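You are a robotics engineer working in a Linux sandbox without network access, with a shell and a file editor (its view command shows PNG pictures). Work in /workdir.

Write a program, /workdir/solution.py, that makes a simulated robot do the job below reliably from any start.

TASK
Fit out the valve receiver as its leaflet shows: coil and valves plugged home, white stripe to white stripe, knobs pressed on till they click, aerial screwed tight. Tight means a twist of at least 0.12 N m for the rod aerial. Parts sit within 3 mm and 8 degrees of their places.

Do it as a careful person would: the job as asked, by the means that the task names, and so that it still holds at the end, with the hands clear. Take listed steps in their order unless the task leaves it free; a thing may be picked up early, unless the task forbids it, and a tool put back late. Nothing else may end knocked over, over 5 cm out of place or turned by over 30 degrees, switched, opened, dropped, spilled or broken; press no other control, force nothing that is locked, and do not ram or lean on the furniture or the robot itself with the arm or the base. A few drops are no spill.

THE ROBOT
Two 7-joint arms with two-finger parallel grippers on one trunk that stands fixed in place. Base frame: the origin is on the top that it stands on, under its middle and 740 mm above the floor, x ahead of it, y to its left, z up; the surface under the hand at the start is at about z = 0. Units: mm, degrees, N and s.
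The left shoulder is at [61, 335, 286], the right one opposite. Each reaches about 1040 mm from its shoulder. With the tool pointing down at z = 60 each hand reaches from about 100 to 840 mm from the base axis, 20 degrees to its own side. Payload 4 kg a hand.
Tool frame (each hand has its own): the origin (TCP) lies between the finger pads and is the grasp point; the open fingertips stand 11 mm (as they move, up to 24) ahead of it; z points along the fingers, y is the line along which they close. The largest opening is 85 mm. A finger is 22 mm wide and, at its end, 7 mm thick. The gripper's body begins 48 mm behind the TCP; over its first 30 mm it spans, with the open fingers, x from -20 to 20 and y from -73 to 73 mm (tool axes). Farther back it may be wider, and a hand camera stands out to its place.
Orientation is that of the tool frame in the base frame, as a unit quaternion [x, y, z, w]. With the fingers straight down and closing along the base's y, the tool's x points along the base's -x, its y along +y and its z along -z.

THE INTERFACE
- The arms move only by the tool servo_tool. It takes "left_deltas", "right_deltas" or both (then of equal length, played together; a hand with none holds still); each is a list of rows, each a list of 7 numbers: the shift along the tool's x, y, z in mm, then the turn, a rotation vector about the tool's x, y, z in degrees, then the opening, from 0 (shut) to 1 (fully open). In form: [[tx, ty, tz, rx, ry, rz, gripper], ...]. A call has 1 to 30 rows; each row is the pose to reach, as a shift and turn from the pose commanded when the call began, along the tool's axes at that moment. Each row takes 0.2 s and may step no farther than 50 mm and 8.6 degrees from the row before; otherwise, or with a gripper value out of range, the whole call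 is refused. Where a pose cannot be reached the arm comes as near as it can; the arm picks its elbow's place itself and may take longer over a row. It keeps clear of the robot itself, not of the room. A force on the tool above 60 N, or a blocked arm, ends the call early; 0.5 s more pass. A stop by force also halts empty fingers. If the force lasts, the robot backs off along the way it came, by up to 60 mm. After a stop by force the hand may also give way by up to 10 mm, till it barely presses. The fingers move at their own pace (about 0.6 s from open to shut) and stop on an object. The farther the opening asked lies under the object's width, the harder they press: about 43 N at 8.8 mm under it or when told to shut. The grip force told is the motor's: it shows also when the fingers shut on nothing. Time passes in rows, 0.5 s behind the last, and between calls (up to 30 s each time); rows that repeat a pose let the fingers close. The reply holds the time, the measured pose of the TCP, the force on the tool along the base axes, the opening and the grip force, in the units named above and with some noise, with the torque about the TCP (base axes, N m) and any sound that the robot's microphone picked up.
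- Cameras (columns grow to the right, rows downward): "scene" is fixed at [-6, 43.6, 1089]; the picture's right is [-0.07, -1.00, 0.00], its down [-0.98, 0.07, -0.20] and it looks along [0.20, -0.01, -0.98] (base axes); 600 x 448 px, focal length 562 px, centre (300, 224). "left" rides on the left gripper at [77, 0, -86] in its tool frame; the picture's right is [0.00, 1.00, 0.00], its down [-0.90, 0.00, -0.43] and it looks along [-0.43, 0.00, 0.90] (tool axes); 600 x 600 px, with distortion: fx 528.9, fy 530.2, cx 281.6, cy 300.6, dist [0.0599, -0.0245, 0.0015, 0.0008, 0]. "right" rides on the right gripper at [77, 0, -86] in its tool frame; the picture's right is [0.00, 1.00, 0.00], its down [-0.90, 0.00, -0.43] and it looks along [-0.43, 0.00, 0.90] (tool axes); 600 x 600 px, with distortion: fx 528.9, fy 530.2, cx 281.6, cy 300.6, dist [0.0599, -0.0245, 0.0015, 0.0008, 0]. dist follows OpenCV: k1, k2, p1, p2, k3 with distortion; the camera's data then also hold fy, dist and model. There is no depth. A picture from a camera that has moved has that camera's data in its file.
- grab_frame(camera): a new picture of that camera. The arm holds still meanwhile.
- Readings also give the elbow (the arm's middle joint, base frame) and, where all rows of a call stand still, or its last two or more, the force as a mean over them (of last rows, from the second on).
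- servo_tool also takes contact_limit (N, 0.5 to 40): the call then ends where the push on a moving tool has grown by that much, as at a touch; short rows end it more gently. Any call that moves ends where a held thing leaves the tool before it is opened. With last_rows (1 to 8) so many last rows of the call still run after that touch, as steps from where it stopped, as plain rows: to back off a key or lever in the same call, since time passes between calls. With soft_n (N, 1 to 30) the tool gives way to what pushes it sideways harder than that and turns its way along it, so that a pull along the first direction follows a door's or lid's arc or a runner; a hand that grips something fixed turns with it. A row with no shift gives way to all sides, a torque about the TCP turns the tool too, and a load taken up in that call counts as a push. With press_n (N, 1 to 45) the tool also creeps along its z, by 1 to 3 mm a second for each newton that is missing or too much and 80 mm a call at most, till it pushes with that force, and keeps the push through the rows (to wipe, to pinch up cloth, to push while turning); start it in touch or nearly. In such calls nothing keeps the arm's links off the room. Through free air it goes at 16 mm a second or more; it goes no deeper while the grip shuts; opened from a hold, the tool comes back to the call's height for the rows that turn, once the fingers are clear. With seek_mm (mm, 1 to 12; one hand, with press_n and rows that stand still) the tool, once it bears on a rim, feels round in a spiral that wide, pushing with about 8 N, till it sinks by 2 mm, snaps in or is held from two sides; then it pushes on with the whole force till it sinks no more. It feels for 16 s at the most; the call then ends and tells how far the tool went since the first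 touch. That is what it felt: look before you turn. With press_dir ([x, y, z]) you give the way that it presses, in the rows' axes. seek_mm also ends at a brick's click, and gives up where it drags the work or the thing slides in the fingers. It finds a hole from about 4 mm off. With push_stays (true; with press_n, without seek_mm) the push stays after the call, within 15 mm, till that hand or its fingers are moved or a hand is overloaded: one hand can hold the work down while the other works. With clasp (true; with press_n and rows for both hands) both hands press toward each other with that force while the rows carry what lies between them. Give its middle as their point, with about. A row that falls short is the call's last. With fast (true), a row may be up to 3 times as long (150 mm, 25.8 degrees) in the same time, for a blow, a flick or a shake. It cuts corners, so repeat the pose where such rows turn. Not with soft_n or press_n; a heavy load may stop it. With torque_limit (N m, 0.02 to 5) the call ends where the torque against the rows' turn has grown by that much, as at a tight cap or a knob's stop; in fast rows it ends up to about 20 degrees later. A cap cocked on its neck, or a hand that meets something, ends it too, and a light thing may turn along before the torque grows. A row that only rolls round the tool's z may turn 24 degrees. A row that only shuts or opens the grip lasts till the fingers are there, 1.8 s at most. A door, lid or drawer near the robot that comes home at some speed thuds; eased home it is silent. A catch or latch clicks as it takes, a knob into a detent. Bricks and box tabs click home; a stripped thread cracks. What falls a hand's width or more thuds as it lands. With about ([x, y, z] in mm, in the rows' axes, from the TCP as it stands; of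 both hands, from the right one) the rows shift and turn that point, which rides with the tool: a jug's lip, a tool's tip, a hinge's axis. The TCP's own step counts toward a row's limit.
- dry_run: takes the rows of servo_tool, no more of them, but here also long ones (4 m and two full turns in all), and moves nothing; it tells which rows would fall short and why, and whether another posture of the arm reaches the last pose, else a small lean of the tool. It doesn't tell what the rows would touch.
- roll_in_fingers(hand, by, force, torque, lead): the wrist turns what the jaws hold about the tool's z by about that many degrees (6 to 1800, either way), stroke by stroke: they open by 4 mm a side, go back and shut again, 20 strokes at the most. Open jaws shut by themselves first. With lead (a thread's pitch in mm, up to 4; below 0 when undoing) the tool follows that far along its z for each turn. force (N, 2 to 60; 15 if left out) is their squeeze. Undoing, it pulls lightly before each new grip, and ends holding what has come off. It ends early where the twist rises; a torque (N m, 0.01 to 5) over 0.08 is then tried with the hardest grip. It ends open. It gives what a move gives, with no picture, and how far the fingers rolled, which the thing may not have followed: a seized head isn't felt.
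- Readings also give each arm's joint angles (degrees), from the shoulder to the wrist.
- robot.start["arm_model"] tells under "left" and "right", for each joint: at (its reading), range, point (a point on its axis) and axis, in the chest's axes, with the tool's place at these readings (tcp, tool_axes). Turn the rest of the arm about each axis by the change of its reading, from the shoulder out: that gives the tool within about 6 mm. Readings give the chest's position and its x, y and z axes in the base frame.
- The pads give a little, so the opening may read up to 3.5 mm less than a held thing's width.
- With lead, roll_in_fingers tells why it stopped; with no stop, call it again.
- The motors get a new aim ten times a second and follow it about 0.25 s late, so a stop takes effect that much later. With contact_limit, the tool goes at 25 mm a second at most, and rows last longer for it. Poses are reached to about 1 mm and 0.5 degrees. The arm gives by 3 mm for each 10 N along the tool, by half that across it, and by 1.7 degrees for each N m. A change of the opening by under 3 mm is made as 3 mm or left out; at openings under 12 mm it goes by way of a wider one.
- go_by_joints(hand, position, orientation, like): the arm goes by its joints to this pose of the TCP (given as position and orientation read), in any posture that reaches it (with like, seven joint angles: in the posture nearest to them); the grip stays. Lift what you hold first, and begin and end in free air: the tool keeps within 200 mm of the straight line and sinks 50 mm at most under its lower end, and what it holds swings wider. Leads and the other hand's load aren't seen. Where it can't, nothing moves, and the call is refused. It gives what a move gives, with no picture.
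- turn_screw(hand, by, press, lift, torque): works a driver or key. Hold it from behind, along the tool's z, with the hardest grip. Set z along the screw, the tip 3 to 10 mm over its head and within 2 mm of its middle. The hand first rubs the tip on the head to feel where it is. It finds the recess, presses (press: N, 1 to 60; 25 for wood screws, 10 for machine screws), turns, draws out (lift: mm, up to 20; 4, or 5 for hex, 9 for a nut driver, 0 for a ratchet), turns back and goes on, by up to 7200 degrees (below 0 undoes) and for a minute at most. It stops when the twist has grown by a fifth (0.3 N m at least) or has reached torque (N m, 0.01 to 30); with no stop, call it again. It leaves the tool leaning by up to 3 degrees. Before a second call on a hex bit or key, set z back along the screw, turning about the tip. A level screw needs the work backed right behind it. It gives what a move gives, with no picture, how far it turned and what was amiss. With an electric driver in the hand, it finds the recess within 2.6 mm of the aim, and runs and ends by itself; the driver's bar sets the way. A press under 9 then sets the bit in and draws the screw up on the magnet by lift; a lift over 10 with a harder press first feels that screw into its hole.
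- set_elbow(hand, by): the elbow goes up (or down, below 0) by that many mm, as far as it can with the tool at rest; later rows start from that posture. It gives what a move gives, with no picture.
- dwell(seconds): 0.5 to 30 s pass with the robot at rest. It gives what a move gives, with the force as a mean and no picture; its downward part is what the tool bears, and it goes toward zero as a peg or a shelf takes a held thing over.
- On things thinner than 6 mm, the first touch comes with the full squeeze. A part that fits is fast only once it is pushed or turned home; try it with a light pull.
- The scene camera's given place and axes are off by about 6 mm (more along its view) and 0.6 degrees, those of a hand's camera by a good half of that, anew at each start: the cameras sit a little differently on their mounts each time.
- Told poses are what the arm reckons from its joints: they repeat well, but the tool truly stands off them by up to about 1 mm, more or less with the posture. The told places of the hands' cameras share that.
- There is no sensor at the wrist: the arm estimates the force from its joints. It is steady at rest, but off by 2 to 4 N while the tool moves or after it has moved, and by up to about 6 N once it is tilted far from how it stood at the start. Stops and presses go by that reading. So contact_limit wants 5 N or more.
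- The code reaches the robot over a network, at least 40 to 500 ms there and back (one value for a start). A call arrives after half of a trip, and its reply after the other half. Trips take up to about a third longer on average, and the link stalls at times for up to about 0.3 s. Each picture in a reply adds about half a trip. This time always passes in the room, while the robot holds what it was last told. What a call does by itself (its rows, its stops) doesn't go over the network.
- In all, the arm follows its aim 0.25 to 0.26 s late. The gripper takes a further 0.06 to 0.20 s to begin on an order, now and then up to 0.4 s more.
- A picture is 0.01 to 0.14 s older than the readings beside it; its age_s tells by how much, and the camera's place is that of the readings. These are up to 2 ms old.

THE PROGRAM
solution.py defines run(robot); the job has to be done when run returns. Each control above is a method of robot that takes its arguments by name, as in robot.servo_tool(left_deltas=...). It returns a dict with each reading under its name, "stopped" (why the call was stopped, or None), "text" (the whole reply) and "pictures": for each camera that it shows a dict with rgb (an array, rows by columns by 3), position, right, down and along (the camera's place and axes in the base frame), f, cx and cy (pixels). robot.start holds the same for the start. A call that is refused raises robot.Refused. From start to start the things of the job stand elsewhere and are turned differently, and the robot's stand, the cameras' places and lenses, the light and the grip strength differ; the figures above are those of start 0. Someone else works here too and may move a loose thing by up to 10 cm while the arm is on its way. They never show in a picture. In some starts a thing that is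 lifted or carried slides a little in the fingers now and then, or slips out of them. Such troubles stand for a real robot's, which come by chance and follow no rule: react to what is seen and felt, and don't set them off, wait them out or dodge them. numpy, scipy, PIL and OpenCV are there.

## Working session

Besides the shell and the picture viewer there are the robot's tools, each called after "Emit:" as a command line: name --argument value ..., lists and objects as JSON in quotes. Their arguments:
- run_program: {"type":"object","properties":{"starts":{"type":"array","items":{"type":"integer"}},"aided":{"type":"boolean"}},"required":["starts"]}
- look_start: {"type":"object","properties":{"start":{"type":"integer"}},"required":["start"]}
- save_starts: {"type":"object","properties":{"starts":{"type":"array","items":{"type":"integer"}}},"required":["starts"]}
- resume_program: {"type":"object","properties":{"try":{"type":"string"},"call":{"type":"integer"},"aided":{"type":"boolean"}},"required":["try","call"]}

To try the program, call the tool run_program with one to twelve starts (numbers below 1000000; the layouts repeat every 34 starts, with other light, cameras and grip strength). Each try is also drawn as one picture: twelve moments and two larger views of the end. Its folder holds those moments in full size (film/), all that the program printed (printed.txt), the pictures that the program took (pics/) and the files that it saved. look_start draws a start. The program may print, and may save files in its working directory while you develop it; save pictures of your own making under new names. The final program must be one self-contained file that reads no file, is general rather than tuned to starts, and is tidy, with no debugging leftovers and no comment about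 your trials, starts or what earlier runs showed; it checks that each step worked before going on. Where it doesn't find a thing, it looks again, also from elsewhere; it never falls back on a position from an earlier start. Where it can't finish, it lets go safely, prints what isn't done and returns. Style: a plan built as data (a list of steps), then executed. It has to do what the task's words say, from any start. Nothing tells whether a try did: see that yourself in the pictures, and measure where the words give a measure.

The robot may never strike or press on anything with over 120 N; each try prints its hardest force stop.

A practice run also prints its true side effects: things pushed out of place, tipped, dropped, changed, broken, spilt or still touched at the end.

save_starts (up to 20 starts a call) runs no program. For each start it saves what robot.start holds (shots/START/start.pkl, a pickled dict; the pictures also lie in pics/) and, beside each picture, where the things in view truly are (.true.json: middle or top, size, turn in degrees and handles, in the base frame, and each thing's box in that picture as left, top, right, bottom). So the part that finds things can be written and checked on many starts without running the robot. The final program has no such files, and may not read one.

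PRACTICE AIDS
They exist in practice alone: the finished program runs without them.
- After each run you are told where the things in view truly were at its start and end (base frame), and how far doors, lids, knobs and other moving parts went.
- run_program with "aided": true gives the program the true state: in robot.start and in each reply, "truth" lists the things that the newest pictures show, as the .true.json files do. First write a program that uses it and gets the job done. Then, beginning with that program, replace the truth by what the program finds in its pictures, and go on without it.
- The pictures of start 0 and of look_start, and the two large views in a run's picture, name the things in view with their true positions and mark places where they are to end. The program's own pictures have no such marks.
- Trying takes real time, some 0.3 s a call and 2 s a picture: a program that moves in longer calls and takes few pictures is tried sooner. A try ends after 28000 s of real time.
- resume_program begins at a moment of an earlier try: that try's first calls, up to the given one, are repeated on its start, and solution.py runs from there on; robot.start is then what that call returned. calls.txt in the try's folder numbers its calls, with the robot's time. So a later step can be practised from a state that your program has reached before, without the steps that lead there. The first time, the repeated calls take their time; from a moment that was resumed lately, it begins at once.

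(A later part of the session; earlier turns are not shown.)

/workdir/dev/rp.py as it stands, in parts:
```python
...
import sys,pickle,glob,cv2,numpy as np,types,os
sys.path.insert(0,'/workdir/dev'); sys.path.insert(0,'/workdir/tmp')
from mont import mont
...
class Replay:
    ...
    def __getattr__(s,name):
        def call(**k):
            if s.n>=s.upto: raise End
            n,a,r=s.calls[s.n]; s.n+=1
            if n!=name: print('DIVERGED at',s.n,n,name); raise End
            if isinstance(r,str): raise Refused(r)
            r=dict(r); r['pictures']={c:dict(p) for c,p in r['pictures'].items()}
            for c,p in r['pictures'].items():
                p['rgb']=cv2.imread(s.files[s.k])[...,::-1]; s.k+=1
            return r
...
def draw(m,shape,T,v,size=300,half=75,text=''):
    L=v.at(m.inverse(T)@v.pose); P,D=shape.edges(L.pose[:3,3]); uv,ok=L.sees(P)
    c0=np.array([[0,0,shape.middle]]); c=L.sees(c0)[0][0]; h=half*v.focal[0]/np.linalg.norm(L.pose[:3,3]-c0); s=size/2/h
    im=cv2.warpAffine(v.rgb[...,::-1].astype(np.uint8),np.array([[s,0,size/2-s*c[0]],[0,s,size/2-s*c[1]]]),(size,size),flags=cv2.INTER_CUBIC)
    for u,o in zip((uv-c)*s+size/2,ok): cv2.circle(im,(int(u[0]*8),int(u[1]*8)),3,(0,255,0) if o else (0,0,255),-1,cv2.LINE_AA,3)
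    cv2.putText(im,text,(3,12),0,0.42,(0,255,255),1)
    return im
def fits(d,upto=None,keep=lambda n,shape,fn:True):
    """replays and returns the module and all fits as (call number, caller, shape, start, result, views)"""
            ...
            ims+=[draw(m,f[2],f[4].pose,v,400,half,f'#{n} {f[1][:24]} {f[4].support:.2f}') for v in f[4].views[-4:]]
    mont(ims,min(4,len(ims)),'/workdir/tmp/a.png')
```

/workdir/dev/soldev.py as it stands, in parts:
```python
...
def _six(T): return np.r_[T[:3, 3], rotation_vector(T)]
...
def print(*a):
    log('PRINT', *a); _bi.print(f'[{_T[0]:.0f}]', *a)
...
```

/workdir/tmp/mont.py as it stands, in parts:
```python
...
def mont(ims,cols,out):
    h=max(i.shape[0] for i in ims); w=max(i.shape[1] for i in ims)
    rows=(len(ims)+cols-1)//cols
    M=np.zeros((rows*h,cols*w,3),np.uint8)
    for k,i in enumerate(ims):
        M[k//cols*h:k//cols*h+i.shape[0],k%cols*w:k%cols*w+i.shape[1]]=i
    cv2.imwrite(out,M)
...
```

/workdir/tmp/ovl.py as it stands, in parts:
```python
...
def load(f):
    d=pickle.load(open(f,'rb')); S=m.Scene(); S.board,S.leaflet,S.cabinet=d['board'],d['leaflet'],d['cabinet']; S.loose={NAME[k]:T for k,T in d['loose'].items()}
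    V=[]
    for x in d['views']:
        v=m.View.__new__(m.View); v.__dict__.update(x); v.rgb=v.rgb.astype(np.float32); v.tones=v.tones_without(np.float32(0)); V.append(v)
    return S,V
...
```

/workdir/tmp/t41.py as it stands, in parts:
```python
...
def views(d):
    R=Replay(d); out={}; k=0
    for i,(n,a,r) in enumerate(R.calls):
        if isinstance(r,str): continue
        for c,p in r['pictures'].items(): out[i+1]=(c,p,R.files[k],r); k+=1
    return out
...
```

```bash
cd /workdir && tmp/L 034 84 2090 2390 230 | grep -v ' pic \|dry' | head -100; cat > tmp/pics.py <<'E'
import sys; sys.path.insert(0,'/workdir/dev')
from rp import *
d=sys.argv[1]; ns=[int(x) for x in sys.argv[2].split(',')]; R=Replay(d); k=0; ims=[]
for i,(n,a,r) in enumerate(R.calls):
    if isinstance(r,str): continue
    for c in r['pictures']:
        if i+1 in ns:
            im=cv2.imread(R.files[k]); cv2.putText(im,f'#{i+1} {c}',(5,20),0,0.7,(0,255,255),2); ims.append(cv2.resize(im,(500,500),interpolation=cv2.INTER_AREA))
        k+=1
mont(ims,min(3,len(ims)),'/workdir/tmp/a.png')
E
tmp/L 034 84 1380 1640 100 | grep ' pic '  | awk '{printf "%s %s %s; ", $1,$2,$4}'; python tmp/pics.py runs/034_start84 674,676,707,708,709,731,733,737
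```

```text
2090.9 #900 go_by r [91.8 -617.3 245.4] J [-82 2 4 117 -2 61 89] F [-1.1 -0.9 0.3] w 25.9 0.0 tz -0.05 
2090.9 confirm rod aerial False 0.21 [139. -615.7 19.5] [-100 -4 -3]
2090.9 confirm rod aerial False 0.21 [139. -615.7 19.5] [-100 -4 -3]
2090.9 find rod aerial False 0.21 [139. -615.7 19.5] [-100 -4 -3]
2090.9 TROUBLE the rod aerial is not where it was
2090.9 PRINT Trouble: the rod aerial is not where it was.
2090.9 > recover 
2090.9 > screw_on rod aerial
2090.9 > set_on_stud rod aerial
2090.9 > pick_up rod aerial
2090.9 > find_again rod aerial
2094.8 #902 go_by l [306.8 310. 389.7] J [9 -28 0 116 4 67 -10] F [1.2 -0.2 -1.8] w 84.8 0.0 tz -0.01 
2097.9 #904 go_by r [307.6 -449.2 389.8] J [-48 -21 -1 113 -20 71 51] F [-0.9 2.6 -0.6] w 25.9 0.1 tz -0.05 
2099.3 #905 servo r [307. -449.5 389.] J [-48 -21 0 113 -20 71 51] F [-0.2 2.4 -0.1] w 85.1 0.0 tz -0.1 
2105.7 #907 go_by r [307.1 -200.4 389.3] J [46 -20 -1 112 19 71 -51] F [-0.5 0.9 0.4] w 85.1 0.1 tz 0.05 
2110.3 #909 go_by r [350.6 -508.3 330.] J [-31 5 1 97 0 78 0] F [-0.9 -0.3 -0.2] w 85.1 0.1 tz -0.09 
2114.3 #910 go_by l [307.6 49.8 389.3] J [61 -1 -6 98 24 74 -72] F [0.3 -1.6 0.2] w 84.8 0.1 tz 0.18 
2114.3 confirm_cabinet 0.69 [331.7 -51.3 88.6 -0. -0.4 76.7]
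2114.3 find rod aerial False -
2114.3 find rod aerial False -
2126.7 #912 go_by l [331.5 310.2 406.9] J [7 -10 2 97 1 87 -5] F [-0.4 -0.7 -0.7] w 84.8 0.1 tz 0.13 
2129.1 #914 go_by r [331. -449.7 407.6] J [-28 -6 -2 94 -2 87 27] F [-0.1 1. -0.2] w 85.1 0.1 tz 0.01 
2133.0 #916 go_by r [331.3 -199.8 407.3] J [24 -5 -3 93 2 87 -28] F [-1.2 -0.1 -0.6] w 85.1 0.1 tz 0.07 
2136.8 #918 go_by r [350.7 -508.1 330.2] J [-26 4 6 98 0 78 1] F [-1. 1. -0.7] w 85.1 0.0 tz -0.05 
2139.9 #919 go_by l [331.3 50. 406.7] J [46 8 -3 80 4 89 -49] F [0.5 0.5 -0.2] w 84.8 0.0 tz 0.03 
2139.9 confirm_cabinet 0.62 [331.7 -51.2 89.2 -0.1 -0.2 76.5]
2139.9 find rod aerial True 0.37 [423.5 89.7 88.9] [56 78 -27]
2139.9 > close_in rod aerial
2139.9 choose_grasp rod aerial right cost 19 w 5/25 at [449.4 125.5 90.8] lean 4 on part [-13.6 -0.2 42.1]
2149.9 #921 go_by l [350. 332.1 329.8] J [0 -2 0 104 0 78 0] F [0.7 -1.4 0.2] w 84.8 0.1 tz 0.18 
2151.2 #922 servo r [350.7 -508.2 330.2] J [-26 4 6 98 0 78 1] F [-1.4 0.7 -0.8] w 25.6 0.0 tz -0.05 
2151.2 > look_twice right
2161.1 #926 go_by r [386.3 175.2 245.] J [73 51 47 48 -34 96 -166] F [0.1 -0.4 -0.8] w 25.9 0.0 tz 0.04 
2163.3 #928 go_by r [451.2 128.7 245.4] J [58 48 25 47 -17 92 -166] F [-1.5 -0.7 0.] w 25.9 0.0 tz 0.04 
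2163.3 confirm rod aerial True 0.39 [421.8 89.8 87.2] [58 73 -35]
2163.3 confirm rod aerial True 0.52 [421.8 90.1 87.6] [58 62 -52]
2163.3 choose_grasp rod aerial right cost 24 w 5/25 at [449.2 119.5 77.9] lean 7 on part [-12.7 -0.8 39.4]
2167.5 #930 servo r [454.5 124.3 244.6] J [57 52 26 39 -19 99 -174] F [-1.5 -0.2 0.1] w 25.9 0.1 tz -0.09 
2169.3 #931 servo r [454.5 125.3 137.6] J [58 55 25 53 -20 83 -172] F [-0.8 0.4 -0.7] w 25.9 0.0 tz 0.11 
2169.3 confirm rod aerial True 0.48 [421.3 90.8 89.7] [57 56 -60]
2169.3 confirm rod aerial True 0.47 [421.2 91.1 90.8] [56 53 -63]
2169.3 choose_grasp rod aerial right cost 25 w 5/25 at [448.8 117.1 74.3] lean 3 on part [-11.2 -1.1 39.8]
2173.4 #933 servo r [454.3 124.8 244.7] J [57 52 26 39 -19 99 -174] F [-0.3 0.2 -1.2] w 25.6 0.0 tz 0.0 
2173.4 > look_twice right
2179.5 #937 go_by r [450. 121.1 234.7] J [52 52 11 38 -8 100 -88] F [0.5 -0.5 -0.7] w 25.6 0.1 tz -0.08 
2184.7 #938 go_by r [448. 119.5 232.1] J [49 52 0 39 0 99 -2] F [-0.9 -0.6 -0.1] w 25.9 0.1 tz 0.01 
2194.2 #939 go_by r [453.7 124.7 244.8] J [41 53 -26 38 20 99 170] F [0.7 -0.4 -1.8] w 25.6 0.2 tz -0.02 
2195.6 #940 go_by r [396. 177.9 245.3] J [47 50 -26 44 19 92 158] F [-1.5 0. -0.9] w 25.9 0.0 tz 0.17 
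2197.3 #942 go_by r [451.7 119. 245.4] J [39 48 -27 48 19 90 165] F [-0.8 -0.3 -0.5] w 25.9 0.0 tz 0.01 
2197.3 confirm rod aerial True 0.53 [422.4 91.3 88.7] [57 53 -63]
2197.3 confirm rod aerial True 0.53 [422.5 91.3 88.5] [57 53 -63]
2197.3 choose_grasp rod aerial right cost 24 w 5/25 at [450.2 117.2 72.] lean 3 on part [-11.2 -1.1 39.8]
2200.7 #944 servo r [452.5 119.7 245.] J [39 48 -27 48 19 91 165] F [-1. 0. 0.5] w 25.9 0.0 tz 0.02 
2202.4 #945 servo r [452.3 119.4 131.8] J [38 53 -25 61 20 74 163] F [-0.7 -0.4 -0.1] w 25.9 0.0 tz -0.02 
2202.4 confirm rod aerial True 0.44 [422.2 91.3 89.6] [56 53 -63]
2202.4 confirm rod aerial True 0.44 [422.1 91.3 89.8] [56 53 -63]
2202.4 choose_grasp rod aerial right cost 24 w 5/25 at [449.7 117.5 73.4] lean 3 on part [-11.2 -1.1 39.8]
2206.0 #947 servo r [452.5 119.4 133.4] J [38 53 -25 61 20 74 163] F [-0.9 0. 0.] w 25.9 0.0 tz 0.0 
2209.3 #948 servo r [450.1 117.4 73.2] J [38 56 -24 66 22 66 161] F [-1.3 0.2 0.] w 25.6 0.0 tz -0.03 {'cl': 8}
2210.5 #949 servo r [450.1 117.6 73.5] J [38 56 -24 66 22 66 161] F [-1. 0.6 -0.1] w 6.1 38.0 tz -0.05 
2212.2 #950 servo r [449.7 117.1 98.8] J [38 54 -25 65 21 68 162] F [-0.1 -0.2 -1.5] w 6.1 38.7 tz -0.07 
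2214.3 #951 servo r [449.7 117.3 284.3] J [40 47 -27 43 19 96 165] F [0.3 -0.2 -2.1] w 6.1 38.9 tz 0.06 
2214.3 > hand_over right
2214.3 check_hold right [38.7 3.4 -12.] [-81.6 -0.8 57.8]
2225.8 #953 go_by r [399.9 -99.9 359.9] J [34 13 1 82 0 85 1] F [-0.7 0.5 -1.6] w 6.1 38.0 tz -0.04 
2232.0 #954 go_by r [353.3 -14.3 279.2] J [2 30 0 135 -89 78 -15] F [-0.7 2.2 -2.1] w 6.1 38.7 tz 0.01 
2233.8 #955 servo l [350.1 331.8 329.8] J [0 -2 1 104 0 78 0] F [0.9 -1.4 0.2] w 29.1 0.2 tz 0.19 
2237.2 #956 go_by l [349.7 94.6 360.9] J [1 1 0 115 -51 72 25] F [2.5 1.4 1.] w 29.1 0.0 tz -0.46 
2237.2 check_hold right [39.7 3. -12.3] [-82.4 -0.1 56.6]
2239.3 #959 servo l [349.5 80.9 351.4] J [3 1 -2 116 -51 68 24] F [2.1 2.1 1.7] w 29.1 0.1 tz -0.1 
2242.6 #960 servo l [349.3 38.4 311.3] J [8 5 -6 120 -56 57 26] F [1.1 1. 2.3] w 29.1 0.1 tz -0.09 {'cl': 8}
2243.9 #961 servo l [349.5 38.5 311.3] J [8 6 -6 120 -57 57 26] F [1.6 0.9 3.] w 7.2 39.3 tz -0.04 
2245.0 #962 servo r [353. -14.3 279.2] J [2 30 0 135 -89 78 -14] F [-2. 2.4 -0.8] w 36.0 0.1 tz -0.13 
2246.2 #963 servo r [352.5 -63.1 289.9] J [-4 28 3 134 -80 82 -17] F [-1.6 1.8 -1.] w 36.0 0.0 tz -0.11 
2246.2 > line_up left
2246.2 > inspect left
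2247.5 #964 servo r [352.5 -63. 289.8] J [-4 28 3 134 -80 82 -17] F [-1.7 1.8 -1.] w 85.1 0.1 tz -0.11 
2248.6 #965 go_by r [353.1 -63.4 300.9] J [-7 26 0 134 -79 81 -19] F [-1.4 1.9 -0.5] w 85.1 0.0 tz -0.05 
2252.1 #966 go_by r [349.6 -47. 315.4] J [11 4 -2 118 -53 59 -73] F [-1.5 0.6 -1.] w 85.1 0.0 tz -0.02 
2261.0 #967 go_by l [350.7 70.8 345.9] J [5 2 -3 115 -50 66 -120] F [0.9 0.2 0.3] w 7.2 39.1 tz 0.04 
2267.0 #970 go_by l [349.9 71.1 345.3] J [5 2 -3 115 -50 66 -30] F [2.3 1.4 0.3] w 7.2 39.1 tz -0.09 
2272.7 #972 go_by l [350.1 71.1 345.2] J [4 2 -4 115 -50 66 60] F [2.4 0.3 1.4] w 7.2 39.4 tz -0.09 
2278.4 #974 go_by l [350.3 71.3 345.9] J [4 2 -4 115 -50 66 150] F [1.6 1.2 1.4] w 7.2 39.1 tz -0.21 
2278.4 inspect left [5.6 0.8 100.7] [-0.6 -0.7 -100.]
2283.5 #976 go_by r [351. -508.2 329.3] J [-29 5 4 98 0 78 1] F [-1.1 1. -1.7] w 85.1 0.1 tz 0.06 
2291.9 #977 go_by l [396.6 63.9 320.8] J [38 17 0 84 0 79 5] F [0.8 -1.5 -1.4] w 7.2 39.5 tz 0.06 
2293.1 #978 go_by l [396.5 63.8 280.3] J [38 18 0 90 0 72 5] F [1. -1.2 -0.6] w 7.2 38.9 tz 0.28 
2293.1 check_slip left 1.1 0.60 0.66
2293.1 confirm_cabinet 0.81 [332.1 -51.4 89.1 -0.1 -0. 76.6]
2294.7 #980 servo l [396.8 63.3 220.5] J [38 21 0 97 1 62 4] F [0.2 -0.8 -1.2] w 7.2 39.4 tz 0.15 
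2294.7 check_slip left 0.5 0.74 0.66
2294.7 confirm_cabinet 0.80 [332.1 -51.4 89.2 0.1 0. 76.6]
2296.2 #982 servo l [397.1 63.4 204.5] J [38 22 0 98 1 60 4] F [0.5 -0.4 -0.4] w 7.2 39.2 tz 0.29 
2299.5 #983 servo l [396.7 63.9 187.8] J [38 24 -1 100 1 57 4] F [-0.7 1.5 2.2] w 7.2 39.0 tz 0.14 {'cl': 5.0} STOP
2301.1 #984 servo l [396.7 63.9 187.7] J [38 24 -1 100 1 57 4] F [0.4 0.6 1.4] w 7.2 39.4 tz 0.15 {'cl': 5.0} STOP
2301.1 standing_proud left [0.2 0.6 6.8 -0.1 0.1 -30.2]
2302.1 #985 servo l [397.3 63. 187.4] J [38 24 -1 100 1 57 4] F [0.7 -0.7 -0.3] w 24.8 0.1 tz 0.18 
2303.4 #986 servo l [397. 62.9 244.] J [38 20 -1 94 1 66 4] F [0.8 -0.3 -0.8] w 24.8 0.0 tz -0.08 
2304.3 #987 servo l [397. 63.1 243.6] J [38 20 -1 94 1 66 4] F [0.7 -0.4 -0.7] w 24.8 0.0 tz -0.08 
2305.4 #988 servo l [400.3 59.9 240.4] J [37 21 -1 94 0 66 5] F [0.5 -1.1 0.3] w 24.8 0.1 tz 0.16 
1385.0 #618 right; 1386.7 #620 right; 1397.7 #628 right; 1405.5 #635 right; 1416.1 #643 right; 1426.0 #649 right; 1428.0 #651 right; 1431.6 #654 right; 1452.0 #664 right; 1452.0 #665 left; 1458.0 #667 left; 1463.7 #669 left; 1469.4 #671 left; 1482.7 #674 right; 1484.4 #676 right; 1523.6 #700 left; 1528.6 #703 right; 1534.9 #705 right; 1543.6 #708 left; 1555.2 #710 left; 1557.7 #712 right; 1561.6 #714 right; 1568.5 #717 left; 1580.7 #719 left; 1584.8 #721 right; 1591.7 #723 right; 1600.5 #726 left; 1613.0 #732 left; 1614.6 #734 left; 1630.5 #737 left; 
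```

View /workdir/tmp/a.png

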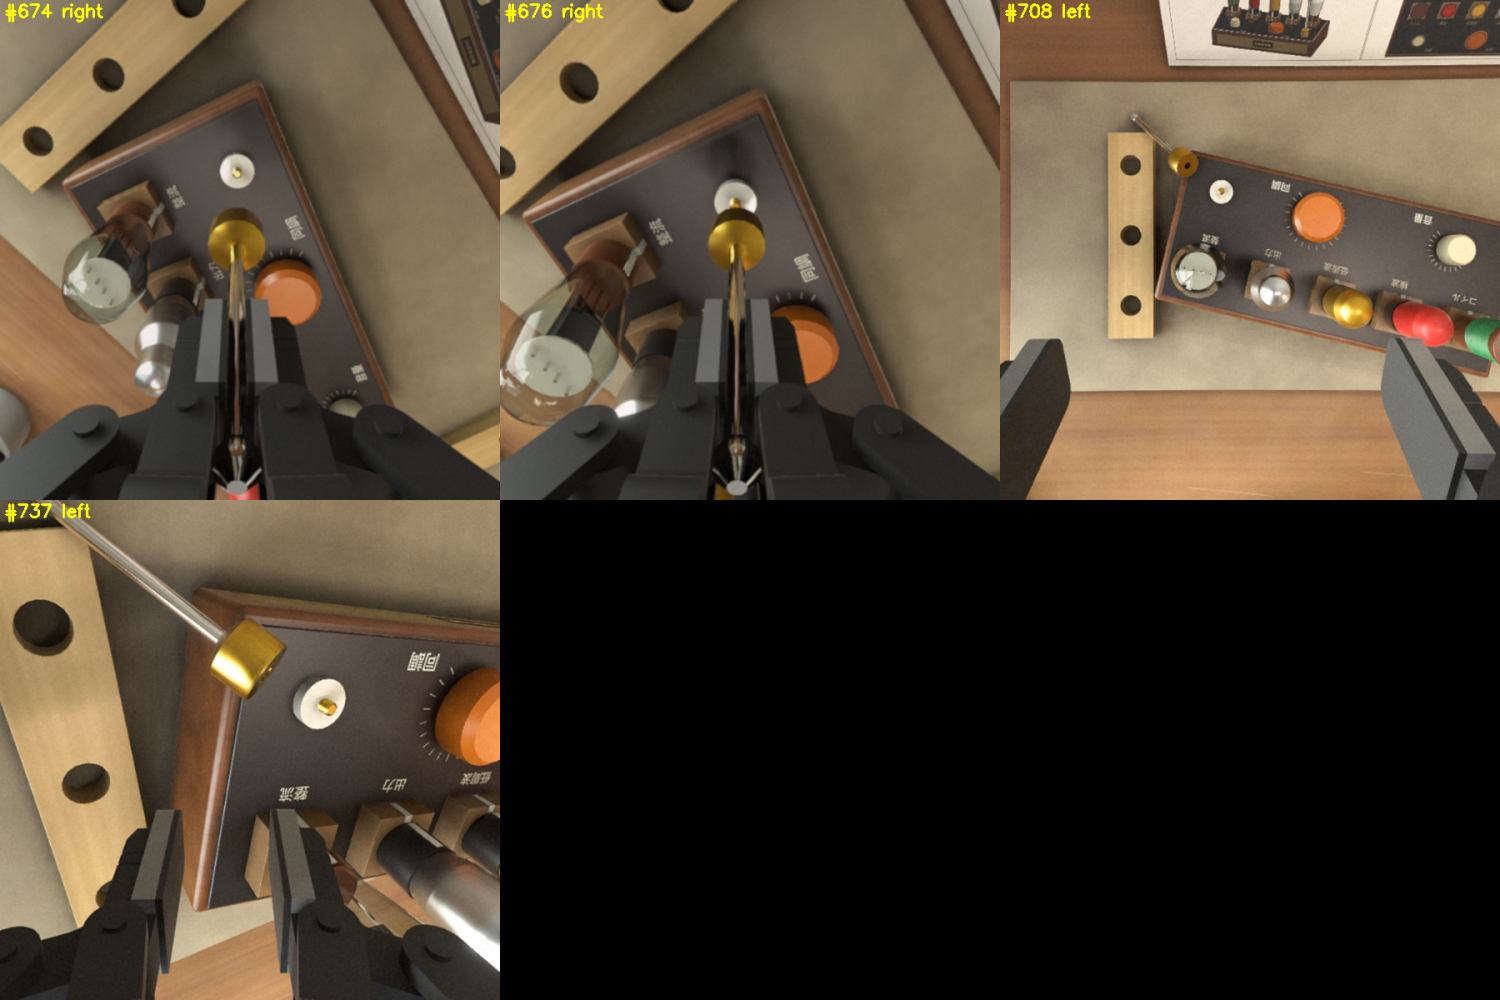

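```bash
cd /workdir && tmp/L 034 84 2305 2390 260 | grep -v ' pic \|dry' | head -40; echo; grep -B1 'confirm_cabinet' runs/034_start84/log.txt | sed -E 's/ +/ /g' | grep -v '^--' | paste - - | awk '{print $1,$3,$4}' | head -0; awk '/ pic /{c=$NF} /confirm_cabinet|find_cabinet/{print c,$0}' runs/034_start84/log.txt | sed -E 's/ +/ /g' | awk 'NR%3==1' | head -30; tmp/L 034 84 1426 1452 200 | grep -v ' pic \|dry'; python - <<'E'
import pickle,numpy as np,cv2
np.set_printoptions(suppress=True,precision=2)
for s in (84,72,79,89):
    r=pickle.load(open(f'/workdir/runs/034_start{s}/rec.pkl','rb'))
    print(s,[np.r_[T[:3,3],np.degrees(cv2.Rodrigues(T[:3,:3].copy())[0].ravel())] for T in r['mounts']])
E
```

```text
2305.4 #988 servo l [400.3 59.9 240.4] J [37 21 -1 94 0 66 5] F [0.5 -1.1 0.3] w 24.8 0.1 tz 0.16 
2305.4 > run_down left rod aerial
2307.1 #989 servo l [401. 60. 185.3] J [37 24 -1 99 0 56 5] F [1.2 0.2 -0.6] w 24.8 0.0 tz 0.18 
2329.5 #990 roll_ l [400.9 60.2 184.1] J [1 38 -60 98 36 65 151] F [0.5 -1.2 -0.9] w 13.6 0.1 tz 0.17 {'by': 360} fingers rolled: 360.0 strokes: 3
2332.5 #991 servo l [397.8 60.4 184.] J [3 83 -119 99 77 118 175] F [1.5 -0.8 0.9] w 13.6 0.0 tz 0.13 
2333.4 #992 servo l [396.6 60.2 184.2] J [3 83 -119 99 77 117 175] F [1.3 -2.7 -0.2] w 14.1 0.4 tz -0.07 
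2334.3 #993 servo l [396.7 60.3 184.2] J [3 83 -119 99 77 117 175] F [0.7 -1.9 -0.5] w 14.1 0.1 tz -0.07 
2335.1 #994 servo l [396.4 60.4 184.1] J [3 83 -119 99 77 117 176] F [4.1 -2.2 1.4] w 14.4 2.0 tz 0.03 
2335.1 TROUBLE the left hand did not get where it should
2336.4 #995 servo l [395.7 59.7 183.1] J [3 83 -119 99 77 117 176] F [1. -0.3 -1.1] w 25.3 0.1 tz 0.08 
2336.4 PRINT Trouble: the left hand did not get where it should.
2336.4 > recover 
2337.3 #996 servo l [393.9 60.8 203.6] J [3 80 -120 98 75 118 176] F [0.9 0.1 -1.3] w 25.3 0.0 tz -0.02 
2338.4 #997 servo l [391.9 60.3 222.9] J [3 77 -120 97 74 118 175] F [1.2 -0.4 -0.8] w 25.3 0.6 tz 0.02 
2338.4 > screw_on rod aerial
2339.4 #998 servo l [390.3 60.7 233.] J [3 76 -120 96 72 118 175] F [1.6 -0.6 -1.1] w 25.3 0.0 tz -0.13 
2348.8 #999 go_by l [339.4 258.1 325.] J [1 28 -60 95 36 111 88] F [0.4 -0.3 -2.4] w 25.3 0.0 tz 0.18 
2354.0 #1000 go_by l [229.7 331.8 449.8] J [-1 -19 0 95 0 104 0] F [1.1 -1.5 -0.9] w 25.3 0.2 tz 0.01 
2356.8 #1001 go_by l [401.1 59.6 240.] J [38 21 -1 94 0 66 5] F [0.7 -0.3 -0.3] w 25.3 0.0 tz 0.25 
2356.8 > run_down left rod aerial
2358.5 #1002 servo l [400.6 60.1 184.9] J [37 24 -1 99 1 56 5] F [1.7 0.1 -0.2] w 25.3 0.0 tz 0.27 
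2380.9 #1003 roll_ l [400.3 60.3 184.1] J [1 38 -61 98 36 66 152] F [0.3 -0.7 -0.3] w 14.1 0.1 tz 0.06 {'by': 360} fingers rolled: 360.0 strokes: 3
2383.9 #1004 servo l [398.1 60.3 183.5] J [3 83 -119 99 78 118 175] F [0.6 -1. 0.3] w 14.1 0.0 tz 0.15 
2384.8 #1005 servo l [398. 60.1 183.7] J [3 83 -119 99 78 118 175] F [0.5 -1. 0.2] w 14.1 0.0 tz 0.15 
2385.7 #1006 servo l [396.7 59.9 183.7] J [3 83 -119 99 78 117 175] F [1.2 -0.5 0.4] w 14.1 0.2 tz 0.15 
2386.6 #1007 servo l [396.7 60. 183.6] J [3 83 -119 99 78 117 175] F [1.2 -0.4 0.3] w 14.1 0.4 tz 0.15 
2386.6 TROUBLE the left hand did not get where it should
2387.8 #1008 servo l [395.4 60.5 183.8] J [3 83 -119 100 77 117 175] F [0.9 -0.5 0.3] w 24.8 0.0 tz 0.15 
2387.8 PRINT Trouble: the left hand did not get where it should.
2387.8 > recover 
2388.7 #1009 servo l [395.1 60.2 203.1] J [3 81 -120 98 76 118 175] F [0.6 -1.4 -0.1] w 24.8 0.0 tz -0.11 
2389.7 #1010 servo l [392.2 59.8 223.2] J [3 78 -120 96 73 118 175] F [1.8 -0.6 0.1] w 24.8 0.3 tz -0.09 
2389.7 TROUBLE the left arm finds no free way
2389.7 > screw_on rod aerial

left 28.4 find_cabinet True [329.5 -48.7 88.1 0. 0. 76.6]
left 268.0 confirm_cabinet 0.75 [331.4 -50.3 89.1 -0.6 0.2 76.4]
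left 306.1 confirm_cabinet 0.76 [331.4 -50.6 89.3 -0.3 0.2 76.5]
left 398.3 confirm_cabinet 0.78 [331.1 -50.6 89.3 -0.2 -0.1 76.6]
left 431.7 confirm_cabinet 0.77 [331.4 -50.8 89.7 -0.2 -0.1 76.6]
left 518.6 confirm_cabinet 0.77 [331.4 -50.8 89.4 -0.3 0. 76.5]
left 688.0 confirm_cabinet 0.75 [331.4 -50.6 89.6 -0.2 0. 76.6]
left 722.9 confirm_cabinet 0.69 [331.5 -50.7 89.5 -0.2 -0.1 76.6]
right 838.8 confirm_cabinet 0.79 [330. -51.5 86. -1. -0.8 76.4]
right 862.9 confirm_cabinet 0.75 [330.2 -51.4 85.8 -0.8 -1. 76.4]
right 964.9 confirm_cabinet 0.80 [329.2 -53.7 84.6 0.8 -0.4 76.5]
left 1001.6 confirm_cabinet 0.74 [331.1 -49.2 91.3 -0.3 -0.1 76.6]
right 1228.5 confirm_cabinet 0.74 [328.5 -52.2 83.8 0.2 -0.9 76.6]
left 1319.2 confirm_cabinet 0.74 [331.5 -51.3 89.1 -0. 0.2 76.7]
left 1344.1 confirm_cabinet 0.78 [331.9 -51.3 89.1 -0. 0.2 76.7]
right 1397.7 confirm_cabinet 0.61 [329.7 -54.2 85.2 1.1 -0.1 76.5]
right 1482.7 confirm_cabinet 0.62 [329.9 -52.7 85.4 0.8 0.2 76.5]
left 1568.5 confirm_cabinet 0.64 [331.6 -51.2 89. 0. -0.1 76.5]
left 1630.5 confirm_cabinet 0.72 [332.3 -51.1 88.8 0.5 0.2 76.7]
left 1723.3 confirm_cabinet 0.66 [331.8 -51.6 88.7 0. -0.2 76.8]
left 1796.0 confirm_cabinet 0.60 [331.9 -51.4 89. -0.2 -0.1 76.5]
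left 1849.9 confirm_cabinet 0.73 [331.6 -49.9 89.9 -0.1 -0.3 76.6]
left 1952.0 confirm_cabinet 0.67 [331.9 -51.5 88.7 -0.2 -0.2 76.7]
left 2058.1 confirm_cabinet 0.66 [331.6 -51.6 88.5 -0.1 -0.4 76.8]
left 2293.1 confirm_cabinet 0.81 [332.1 -51.4 89.1 -0.1 -0. 76.6]
1426.0 #648 go_by r [309.9 -403. 245.3] J [-4 0 11 120 2 63 -152] F [-1.9 0.7 -1.1] w 25.3 0.1 tz 0.1 
1428.0 #650 go_by r [289.1 -325.3 244.8] J [4 -4 2 123 1 64 -168] F [-1.3 -0.3 -1.4] w 25.3 0.1 tz 0.08 
1428.0 confirm rod aerial True 0.55 [280.1 -333.6 27.2] [1 5 100]
1428.0 confirm rod aerial True 0.55 [281. -332.6 23.3] [-1 2 100]
1428.0 choose_grasp rod aerial right cost 7 w 5/25 at [280. -330.7 123.2] lean 1 on part [0. 0. 99.9]
1430.3 #652 servo r [279.5 -329.5 245.2] J [3 -8 2 126 2 62 -167] F [-1.2 0.3 0.] w 25.3 0.0 tz 0.12 
1431.6 #653 servo r [279.1 -329.8 183.2] J [3 -2 2 135 2 47 -167] F [-2.2 -0.8 -0.6] w 25.3 0.1 tz 0.08 
1431.6 confirm rod aerial True 0.50 [281.4 -332. 20.7] [-1 3 100]
1431.6 confirm rod aerial True 0.50 [281.4 -332.1 20.7] [-1 3 100]
1431.6 choose_grasp rod aerial right cost 6 w 5/25 at [280.6 -329.4 120.5] lean 2 on part [0. 0. 99.9]
1434.0 #655 servo r [280.1 -327.8 181.] J [3 -2 1 135 2 46 -168] F [-1.2 0. -0.9] w 25.3 0.1 tz 0.13 
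1437.2 #656 servo r [279.7 -329.6 120.5] J [3 8 2 142 2 29 -168] F [-0.6 0. 0.6] w 25.3 0.1 tz 0.12 {'cl': 8}
1438.3 #657 servo r [280.6 -329.1 120.8] J [3 8 2 142 2 30 -168] F [-2.6 1.5 0.6] w 6.1 38.9 tz 0.09 
1440.0 #658 servo r [280.7 -329. 146.1] J [4 4 2 139 2 37 -169] F [0.1 -0.2 -1.2] w 6.1 39.0 tz -0.05 
1441.9 #659 servo r [280.5 -329.4 320.3] J [3 -12 1 115 2 77 -168] F [-0.7 1.3 -1.6] w 6.1 38.9 tz -0.05 
1441.9 > line_up right
1441.9 > inspect right
1445.3 #660 go_by r [350.1 -70.8 345.7] J [10 2 2 115 -50 66 -120] F [-1.6 1.1 -2.2] w 6.1 38.9 tz -0.19 
1446.6 #661 servo l [350.2 331.4 329.8] J [4 -2 5 105 0 78 0] F [1.7 -0.4 0.] w 85.1 0.0 tz 0.06 
1451.1 #662 go_by l [349.5 47.3 315.7] J [11 4 -2 118 -53 59 -73] F [0.7 0.6 2.5] w 85.1 0.0 tz -0.04 
1452.0 #663 go_by r [350.3 -70.9 346.] J [10 2 2 115 -50 66 -120] F [-1.4 0.8 -2.6] w 6.1 38.6 tz -0.18 
84 [array([ 3.62, -2.18, -0.58,  0.17,  0.14,  0.1 ]), array([ 4.38, -3.32,  1.34, -0.41, -1.15, -0.33])]
72 [array([ 6.7 , -0.63,  2.71,  0.32, -0.03,  0.53]), array([-2.02,  3.73,  1.37, -0.08,  0.24, -0.28])]
79 [array([ 3.5 ,  1.99, -0.1 , -0.41,  0.23,  0.12]), array([-2.19, -2.58, -1.29,  0.12,  0.17, -0.16])]
89 [array([ 0.1 ,  1.97,  2.68, -0.21,  0.26,  0.56]), array([1.42, 3.09, 0.52, 0.12, 0.16, 0.39])]
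```

```bash
cd /workdir && python - <<'E'
import pickle,numpy as np,glob
from scipy.spatial.transform import Rotation as R
np.set_printoptions(suppress=True,precision=1,linewidth=200)
def show(d,lo,hi):
    c=pickle.load(open(d+'/rec.pkl','rb'))['calls']
    if lo is None: lo=[i for i,x in enumerate(c) if x[0]=='roll_in_fingers'][0]; hi=lo+hi
    for i in range(lo-1,hi):
        n,k,r=c[i]
        if isinstance(r,str) or n in('grab_frame','dry_run'): continue
        h=k.get('hand') or ('left' if 'left_deltas' in k else 'right')
        M=R.from_quat(r[h+'_orientation']).as_matrix()
        print(i+1,n[:5],h,'yaw %.0f'%np.degrees(np.arctan2(M[1,0],M[0,0])),np.round(r[h+'_joint angles']),np.array(k.get(h+'_deltas',[[0]])[-1]),len(k.get(h+'_deltas',[])),r.get('strokes',''))
    return c
c=show('runs/034_start84',988,996); print(c[989][2]['text']); print(c[990][2]['text'])
for s in (72,77): show(f'runs/034_start{s}',None,7); print()
E
for d in runs/03[234]_*; do echo -n "$(basename $d) "; grep roll_ $d/log.txt | sed -E 's/ +/ /g; s/\[ /[/g' | sed -E 's/.*roll_ (.) .* J (\[[^]]*\]).*strokes: ([0-9]+).*/\1\2\3/' | head -3 | tr '\n' ' '; echo; done
```

```text
988 servo left yaw -43 [37. 21. -1. 94.  0. 66.  5.] [ 5.   0.1  3.7 -0.4  0.3  0.1  0.3] 2 
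989 servo left yaw -43 [37. 24. -1. 99.  0. 56.  5.] [ 0.1 -0.  55.   0.   0.   0.   0.3] 5 
990 roll_ left yaw 137 [  1.  38. -60.  98.  36.  65. 151.] [0] 0 3
991 servo left yaw 78 [   3.   83. -119.   99.   77.  118.  175.] [ 0.   0.   0.   0.  -0.  90.   0.2] 16 
992 servo left yaw 78 [   3.   83. -119.   99.   77.  117.  175.] [ -0.1   3.1  -0.1  -0.1  -0.5 121.7   0.2] 22 
993 servo left yaw 78 [   3.   83. -119.   99.   77.  117.  175.] [  0.4   4.3   0.1   0.3  -0.6 121.3   0.2] 22 
994 servo left yaw 77 [   3.   83. -119.   99.   77.  117.  176.] [  0.3   4.2   0.1   0.3  -0.6 121.3   0.2] 22 
995 servo left yaw 77 [   3.   83. -119.   99.   77.  117.  176.] [0.  0.  0.  0.  0.  0.  0.3] 1 
996 servo left yaw 77 [   3.   80. -120.   98.   75.  118.  176.] [  0.   -0.  -60.    0.    0.    0.    0.3] 3 
t: 2329.5
left_position: [400.9, 60.2, 184.1]
left_orientation: [0.368, 0.93, 0.001, 0.001]
left_force: [0.5, -1.2, -0.9]
left_mean force: [0.49, -1.09, -0.8]
left_ft_torque: [0.07, 0.28, 0.17]
left_grip_width: 13.6
left_gripper_force: 0.1
left_joint angles: [0.8, 38.0, -60.3, 98.3, 36.2, 65.4, 151.4]
left_elbow: [315.0, 334.9, 621.0]
right_position: [351.0, -508.0, 330.4]
right_orientation: [0.963, -0.271, 0.0, -0.001]
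right_force: [-1.0, 0.3, -1.3]
right_mean force: [-1.01, 0.29, -1.3]
right_ft_torque: [0.06, -0.04, 0.03]
right_grip_width: 85.1
right_gripper_force: 0.1
right_joint angles: [-28.5, 4.5, 3.6, 97.5, -0.4, 78.1, 0.8]
right_elbow: [87.0, -351.0, 704.9]
chest position: [-0.0, 0.1, 285.8]
chest axes: [[1.0, 0.0, 0.0], [0.0, 1.0, 0.0], [0.0, 0.0, 1.0]]
fingers rolled: 360.0
strokes: 3
t: 2332.5
left_position: [397.8, 60.4, 184.0]
left_orientation: [0.775, 0.631, 0.003, 0.0]
left_force: [1.5, -0.8, 0.9]
left_ft_torque: [0.27, 0.47, 0.13]
left_grip_width: 13.6
left_gripper_force: 0.0
left_joint angles: [2.9, 82.8, -119.1, 98.7, 77.4, 117.5, 175.3]
left_elbow: [477.0, 324.1, 343.9]
left hand out of reach, approached as far as the arm can: row 11 (row 11: joint 6, 7 at its end (1 is at the shoulder); short by 2.0 mm and 7.0 degrees)
right_position: [350.9, -508.1, 330.5]
right_orientation: [0.962, -0.271, 0.0, -0.001]
right_force: [-1.0, 0.3, -1.3]
right_ft_torque: [0.07, -0.07, 0.03]
right_grip_width: 85.1
right_gripper_force: 0.0
right_joint angles: [-28.5, 4.5, 3.6, 97.5, -0.4, 78.1, 0.8]
right_elbow: [87.0, -351.0, 704.9]
left joints allow a turn about the tool's z of: [0.0, -360.0]
chest position: [-0.0, 0.1, 285.8]
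chest axes: [[1.0, 0.0, 0.0], [0.0, 1.0, 0.0], [0.0, 0.0, 1.0]]
519 servo right yaw 26 [ 30.   4.  -2. 128.   1.  48.  -6.] [ 0.3 -0.3 55.   0.   0.   0.   0.3] 5 
520 roll_ right yaw 27 [ 24.   5.  -9. 128.   2.  48.  -8.] [0] 0 4
521 servo right yaw 27 [ 24.   4.  -9. 128.   2.  48.  -8.] [ 0.9 -0.2 -0.9  0.5  0.5 -0.   0.2] 2 
522 roll_ right yaw 26 [ 21.   5. -12. 128.   2.  48.  -8.] [0] 0 4
523 servo right yaw 26 [ 21.   5. -12. 128.   2.  48.  -8.] [ 1.  -0.   0.3 -0.   0.2 -0.2  0.2] 2 
524 roll_ right yaw 27 [ 19.   5. -14. 128.   2.  48.  -8.] [0] 0 4
525 servo right yaw 27 [ 19.   5. -14. 128.   2.  48.  -8.] [ 1.7 -0.1 -0.7  0.1  0.1 -0.   0.2] 2 
526 roll_ right yaw 26 [ 18.   5. -16. 128.   3.  48.  -9.] [0] 0 4

498 servo right yaw 48 [47. 32. -1. 87.  0. 61. -0.] [ 0.2  0.2 55.   0.   0.   0.   0.3] 5 
499 roll_ right yaw -133 [  70.   35.   37.   88.  -22.   65. -162.] [0] 0 3
500 servo right yaw -43 [ 56.  32.  13.  88.  -8.  61. -83.] [  0.    0.    0.    0.   -0.  -90.    0.2] 16 
501 servo right yaw 48 [ 42.  32. -10.  87.   6.  61.  -5.] [ -0.2   1.3  -0.3  -0.1  -0.1 -90.5   0.2] 17 
502 roll_ right yaw -133 [  69.   35.   35.   88.  -21.   64. -162.] [0] 0 3
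503 servo right yaw -42 [ 55.  32.  12.  88.  -7.  61. -84.] [  0.    0.    0.   -0.    0.  -90.    0.2] 16 
504 servo right yaw 48 [ 40.  33. -11.  87.   7.  61.  -5.] [ -0.1   1.5   0.3  -0.2  -0.3 -90.1   0.2] 17 
505 roll_ right yaw -132 [  69.   35.   35.   88.  -21.   64. -162.] [0] 0 3

032_start15 r[68 24 55 113 -25 55 -147]3 r[69 24 55 113 -24 55 -148]3 r[68 23 55 113 -25 54 -147]3 
032_start22 r[81 31 62 106 -31 62 -146]3 r[81 31 63 106 -31 61 -146]3 r[74 27 50 106 -23 58 -154]3 
032_start23 r[80 22 67 118 -25 55 -144]3 r[80 23 67 118 -26 54 -144]3 r[80 23 67 118 -25 55 -144]3 
032_start24 r[82 26 32 101 -16 57 -157]3 r[82 26 32 101 -16 57 -157]3 r[82 26 32 102 -16 57 -157]3 
032_start25 r[75 34 52 97 -29 63 -160]3 r[71 31 44 97 -23 60 -166]3 r[75 34 52 98 -29 62 -160]3 
032_start26 r[71 26 68 115 -30 58 -149]3 r[70 27 67 115 -30 58 -148]3 r[71 27 68 116 -31 58 -148]3 
032_start27 r[79 35 38 89 -23 64 -156]3 r[79 35 38 88 -23 65 -157]3 r[79 35 37 89 -24 64 -156]3 
032_start28 r[88 24 66 116 -26 57 -144]3 r[93 30 78 116 -34 61 -134]3 r[88 24 66 116 -26 56 -144]3 
032_start31 r[94 19 25 109 -10 53 -175]3 r[93 19 24 110 -10 53 -175]3 r[94 20 25 110 -11 53 -175]3 
032_start32 r[64 36 38 86 -23 66 -160]3 r[64 36 36 86 -22 66 -161]3 r[63 36 35 86 -22 65 -161]3 
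032_start33 r[64 35 37 88 -22 65 -160]3 r[63 34 36 88 -22 64 -161]3 r[62 35 35 88 -22 64 -160]3 
032_start8 r[94 19 27 111 -9 52 -170]3 r[94 19 27 111 -10 52 -170]3 r[94 19 28 111 -10 52 -170]3 
033_start34 r[60 8 -19 126 4 46 -2]4 r[53 9 -28 126 7 46 -6]4 r[48 10 -33 126 8 46 -7]4 
033_start35 r[78 43 34 71 -23 72 -167]3 r[76 42 31 72 -22 71 -167]3 r[76 43 30 71 -21 72 -168]3 
033_start36 r[75 29 57 106 -28 59 -154]3 r[75 29 57 106 -28 59 -154]3 r[76 30 58 106 -28 60 -155]3 
033_start37 r[74 36 42 87 -25 66 -164]3 r[74 36 41 87 -25 65 -165]3 r[74 37 41 87 -25 65 -164]3 
033_start40 r[29 3 -11 130 1 48 -7]4 r[25 4 -15 129 1 48 -7]4 r[23 4 -18 130 2 48 -9]4 
033_start41 r[80 42 32 73 -22 70 -161]3 r[79 42 29 72 -20 70 -162]3 r[78 42 28 73 -20 70 -162]3 
033_start44 r[86 20 32 110 -12 53 -170]3 r[86 20 31 110 -13 54 -169]3 r[86 20 32 110 -13 53 -170]3 
033_start47 r[66 28 46 103 -24 59 -150]3 r[66 28 47 103 -24 59 -150]3 r[67 28 47 103 -24 59 -150]3 
033_start51 r[103 21 75 123 -25 54 -149]3 r[102 20 74 122 -24 54 -149]3 r[103 21 75 122 -25 54 -148]3 
033_start54 r[19 6 -8 126 2 47 0]4 r[16 6 -12 127 2 47 -1]4 r[14 6 -13 127 1 46 1]4 
033_start63 r[82 27 67 113 -30 60 -141]3 r[82 27 67 114 -30 59 -141]3 r[82 28 67 113 -30 59 -140]3 
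033_start64 r[63 32 63 104 -32 64 -154]3 r[63 32 63 105 -32 63 -153]3 r[63 32 63 105 -32 63 -153]3 
034_start72 r[24 5 -9 128 2 48 -8]4 r[21 5 -12 128 2 48 -8]4 r[19 5 -14 128 2 48 -8]4 
034_start73 r[37 -5 -12 138 -1 48 6]4 r[31 -5 -17 137 -1 48 7]4 r[27 -4 -21 137 -2 48 7]4 
034_start77 r[70 35 37 88 -22 65 -162]3 r[69 35 35 88 -21 64 -162]3 r[69 35 35 88 -21 64 -162]3 
034_start79 r[93 26 71 116 -29 58 -152]3 r[93 26 71 117 -29 58 -151]3 r[93 26 71 116 -29 58 -152]3 
034_start80 r[48 -7 -16 138 -2 49 -2]4 r[40 -7 -24 138 -3 49 -2]4 r[-27 -28 -62 138 -28 60 -137]3 
034_start82 r[24 6 -13 126 1 49 -8]4 r[22 6 -15 126 3 49 -9]4 r[20 6 -16 127 2 48 -9]4 
034_start83 r[69 24 55 112 -24 55 -148]3 r[69 24 56 113 -24 55 -148]3 r[69 24 56 113 -24 55 -148]3 
034_start84 r[47 34 -1 83 -1 63 -1]0 r[47 34 -1 83 -1 63 -1]0 r[47 34 -1 83 -1 63 -1]0 
034_start86 r[65 30 51 102 -26 60 -159]3 r[66 30 52 102 -26 60 -159]3 r[65 30 51 102 -26 60 -159]3 
034_start87 r[16 7 -6 125 0 48 -7]4 r[14 7 -8 125 1 48 -8]4 r[13 8 -8 125 0 48 -6]4 
034_start89 r[22 2 -10 131 2 47 -3]4 r[18 2 -13 131 1 47 -1]4 r[16 2 -16 131 2 47 -3]4 
034_start90 r[74 26 50 107 -24 57 -154]3 r[74 26 50 107 -24 57 -154]3 r[80 31 62 107 -31 60 -146]3 
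```

```bash
cd /workdir && cat > tmp/t65.py <<'E'
import sys; sys.path.insert(0,'/workdir/dev')
from rp import *
np.set_printoptions(suppress=True,precision=2,linewidth=200)
d=sys.argv[1]
m,F=fits(d,40,lambda n,s,fn:'calibrate' in fn or 'camera_offset' in fn or '<genexpr>' in fn)
np.set_printoptions(suppress=True,precision=2,linewidth=200)
F=[f for f in F if f[2] is m.CABINET]
for f in F:
    if 'calibrate' in f[1].split('<')[1]: print(f[0],len(f[5]),round(f[4].support,2),m._six(f[3]),m._six(f[4].pose),{k:m._six(v) for k,v in f[4].mounts.items()})
    elif len(f[5])==1 and f[4].support>0.6: print('   ',f[0],round(f[4].support,2),m._six(f[4].pose))
f=[f for f in F if 'calibrate' in f[1].split('<')[1]][-1]
mont([draw(m,f[2],f[4].pose,v,520,180,v.camera) for v in f[4].views[:6]],3,'/workdir/tmp/a.png')
E
python tmp/t65.py runs/034_start84
```

```text
    17 0.9 [335.47 -54.03  90.09  -0.41  -0.32  76.62]
    17 0.89 [335.47 -54.04  90.1   -0.42  -0.32  76.62]
    17 0.89 [335.47 -54.04  90.09  -0.42  -0.33  76.62]
    17 0.89 [335.48 -54.04  90.09  -0.42  -0.33  76.62]
    17 0.92 [333.22 -45.76  89.73   0.4   -0.17  76.53]
    17 0.92 [333.23 -45.76  89.76   0.39  -0.19  76.53]
    17 0.92 [333.21 -45.75  89.71   0.42  -0.16  76.53]
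    17 0.92 [333.22 -45.75  89.75   0.39  -0.18  76.53]
    17 0.9 [326.42 -50.56  89.53  -0.07   0.52  76.63]
    17 0.9 [326.43 -50.56  89.59  -0.09   0.49  76.62]
    17 0.9 [326.43 -50.56  89.59  -0.09   0.49  76.62]
    17 0.9 [326.43 -50.56  89.6   -0.1    0.48  76.62]
17 3 0.84 [331.51 -50.63  89.78   0.     0.04  76.63] [331.58 -50.62  90.14  -0.07  -0.02  76.66] {'left': array([-1.08,  0.77,  0.01,  0.17,  0.24, -0.  ])}
    24 0.86 [332.33 -51.14  87.83  -0.28  -0.25  76.58]
    24 0.86 [332.34 -51.14  87.82  -0.28  -0.24  76.58]
    24 0.85 [332.32 -51.14  87.83  -0.29  -0.26  76.58]
    24 0.85 [332.32 -51.15  87.83  -0.29  -0.26  76.58]
    24 0.86 [332.33 -51.15  87.84  -0.29  -0.25  76.58]
    24 0.85 [332.32 -51.15  87.84  -0.29  -0.25  76.58]
    24 0.86 [332.34 -51.14  87.83  -0.29  -0.24  76.58]
    24 0.86 [332.34 -51.14  87.83  -0.28  -0.24  76.58]
    24 0.84 [332.32 -51.12  87.86  -0.29  -0.25  76.59]
    24 0.87 [330.27 -53.91  87.6   -0.32  -0.07  76.58]
    24 0.87 [330.29 -53.91  87.62  -0.31  -0.06  76.58]
    24 0.87 [330.27 -53.9   87.61  -0.35  -0.08  76.58]
    24 0.87 [330.27 -53.91  87.59  -0.32  -0.06  76.58]
    24 0.87 [330.29 -53.91  87.62  -0.31  -0.06  76.58]
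    24 0.87 [330.27 -53.9   87.6   -0.34  -0.07  76.58]
    24 0.88 [328.12 -51.18  87.75  -0.19   0.26  76.54]
    24 0.88 [328.12 -51.18  87.75  -0.19   0.26  76.54]
    24 0.88 [328.12 -51.19  87.75  -0.18   0.25  76.53]
    24 0.88 [328.11 -51.19  87.75  -0.18   0.25  76.53]
    24 0.88 [328.12 -51.17  87.75  -0.19   0.26  76.54]
24 3 0.8 [330.24 -51.85  87.72  -0.07  -0.02  76.66] [330.26 -51.86  87.87  -0.19   0.05  76.63] {'right': array([ 0.4 , -1.05, -0.52, -0.24, -0.07, -0.14])}
24 10 0.66 [330.26 -51.86  87.87  -0.19   0.05  76.63] [331.41 -50.7   89.36  -0.12  -0.18  76.53] {'left': array([ 0.44, -0.32,  0.67, -0.  , -0.1 ,  0.1 ]), 'right': array([ 5.51, -0.89,  2.5 , -0.16, -1.08, -0.2 ])}
```

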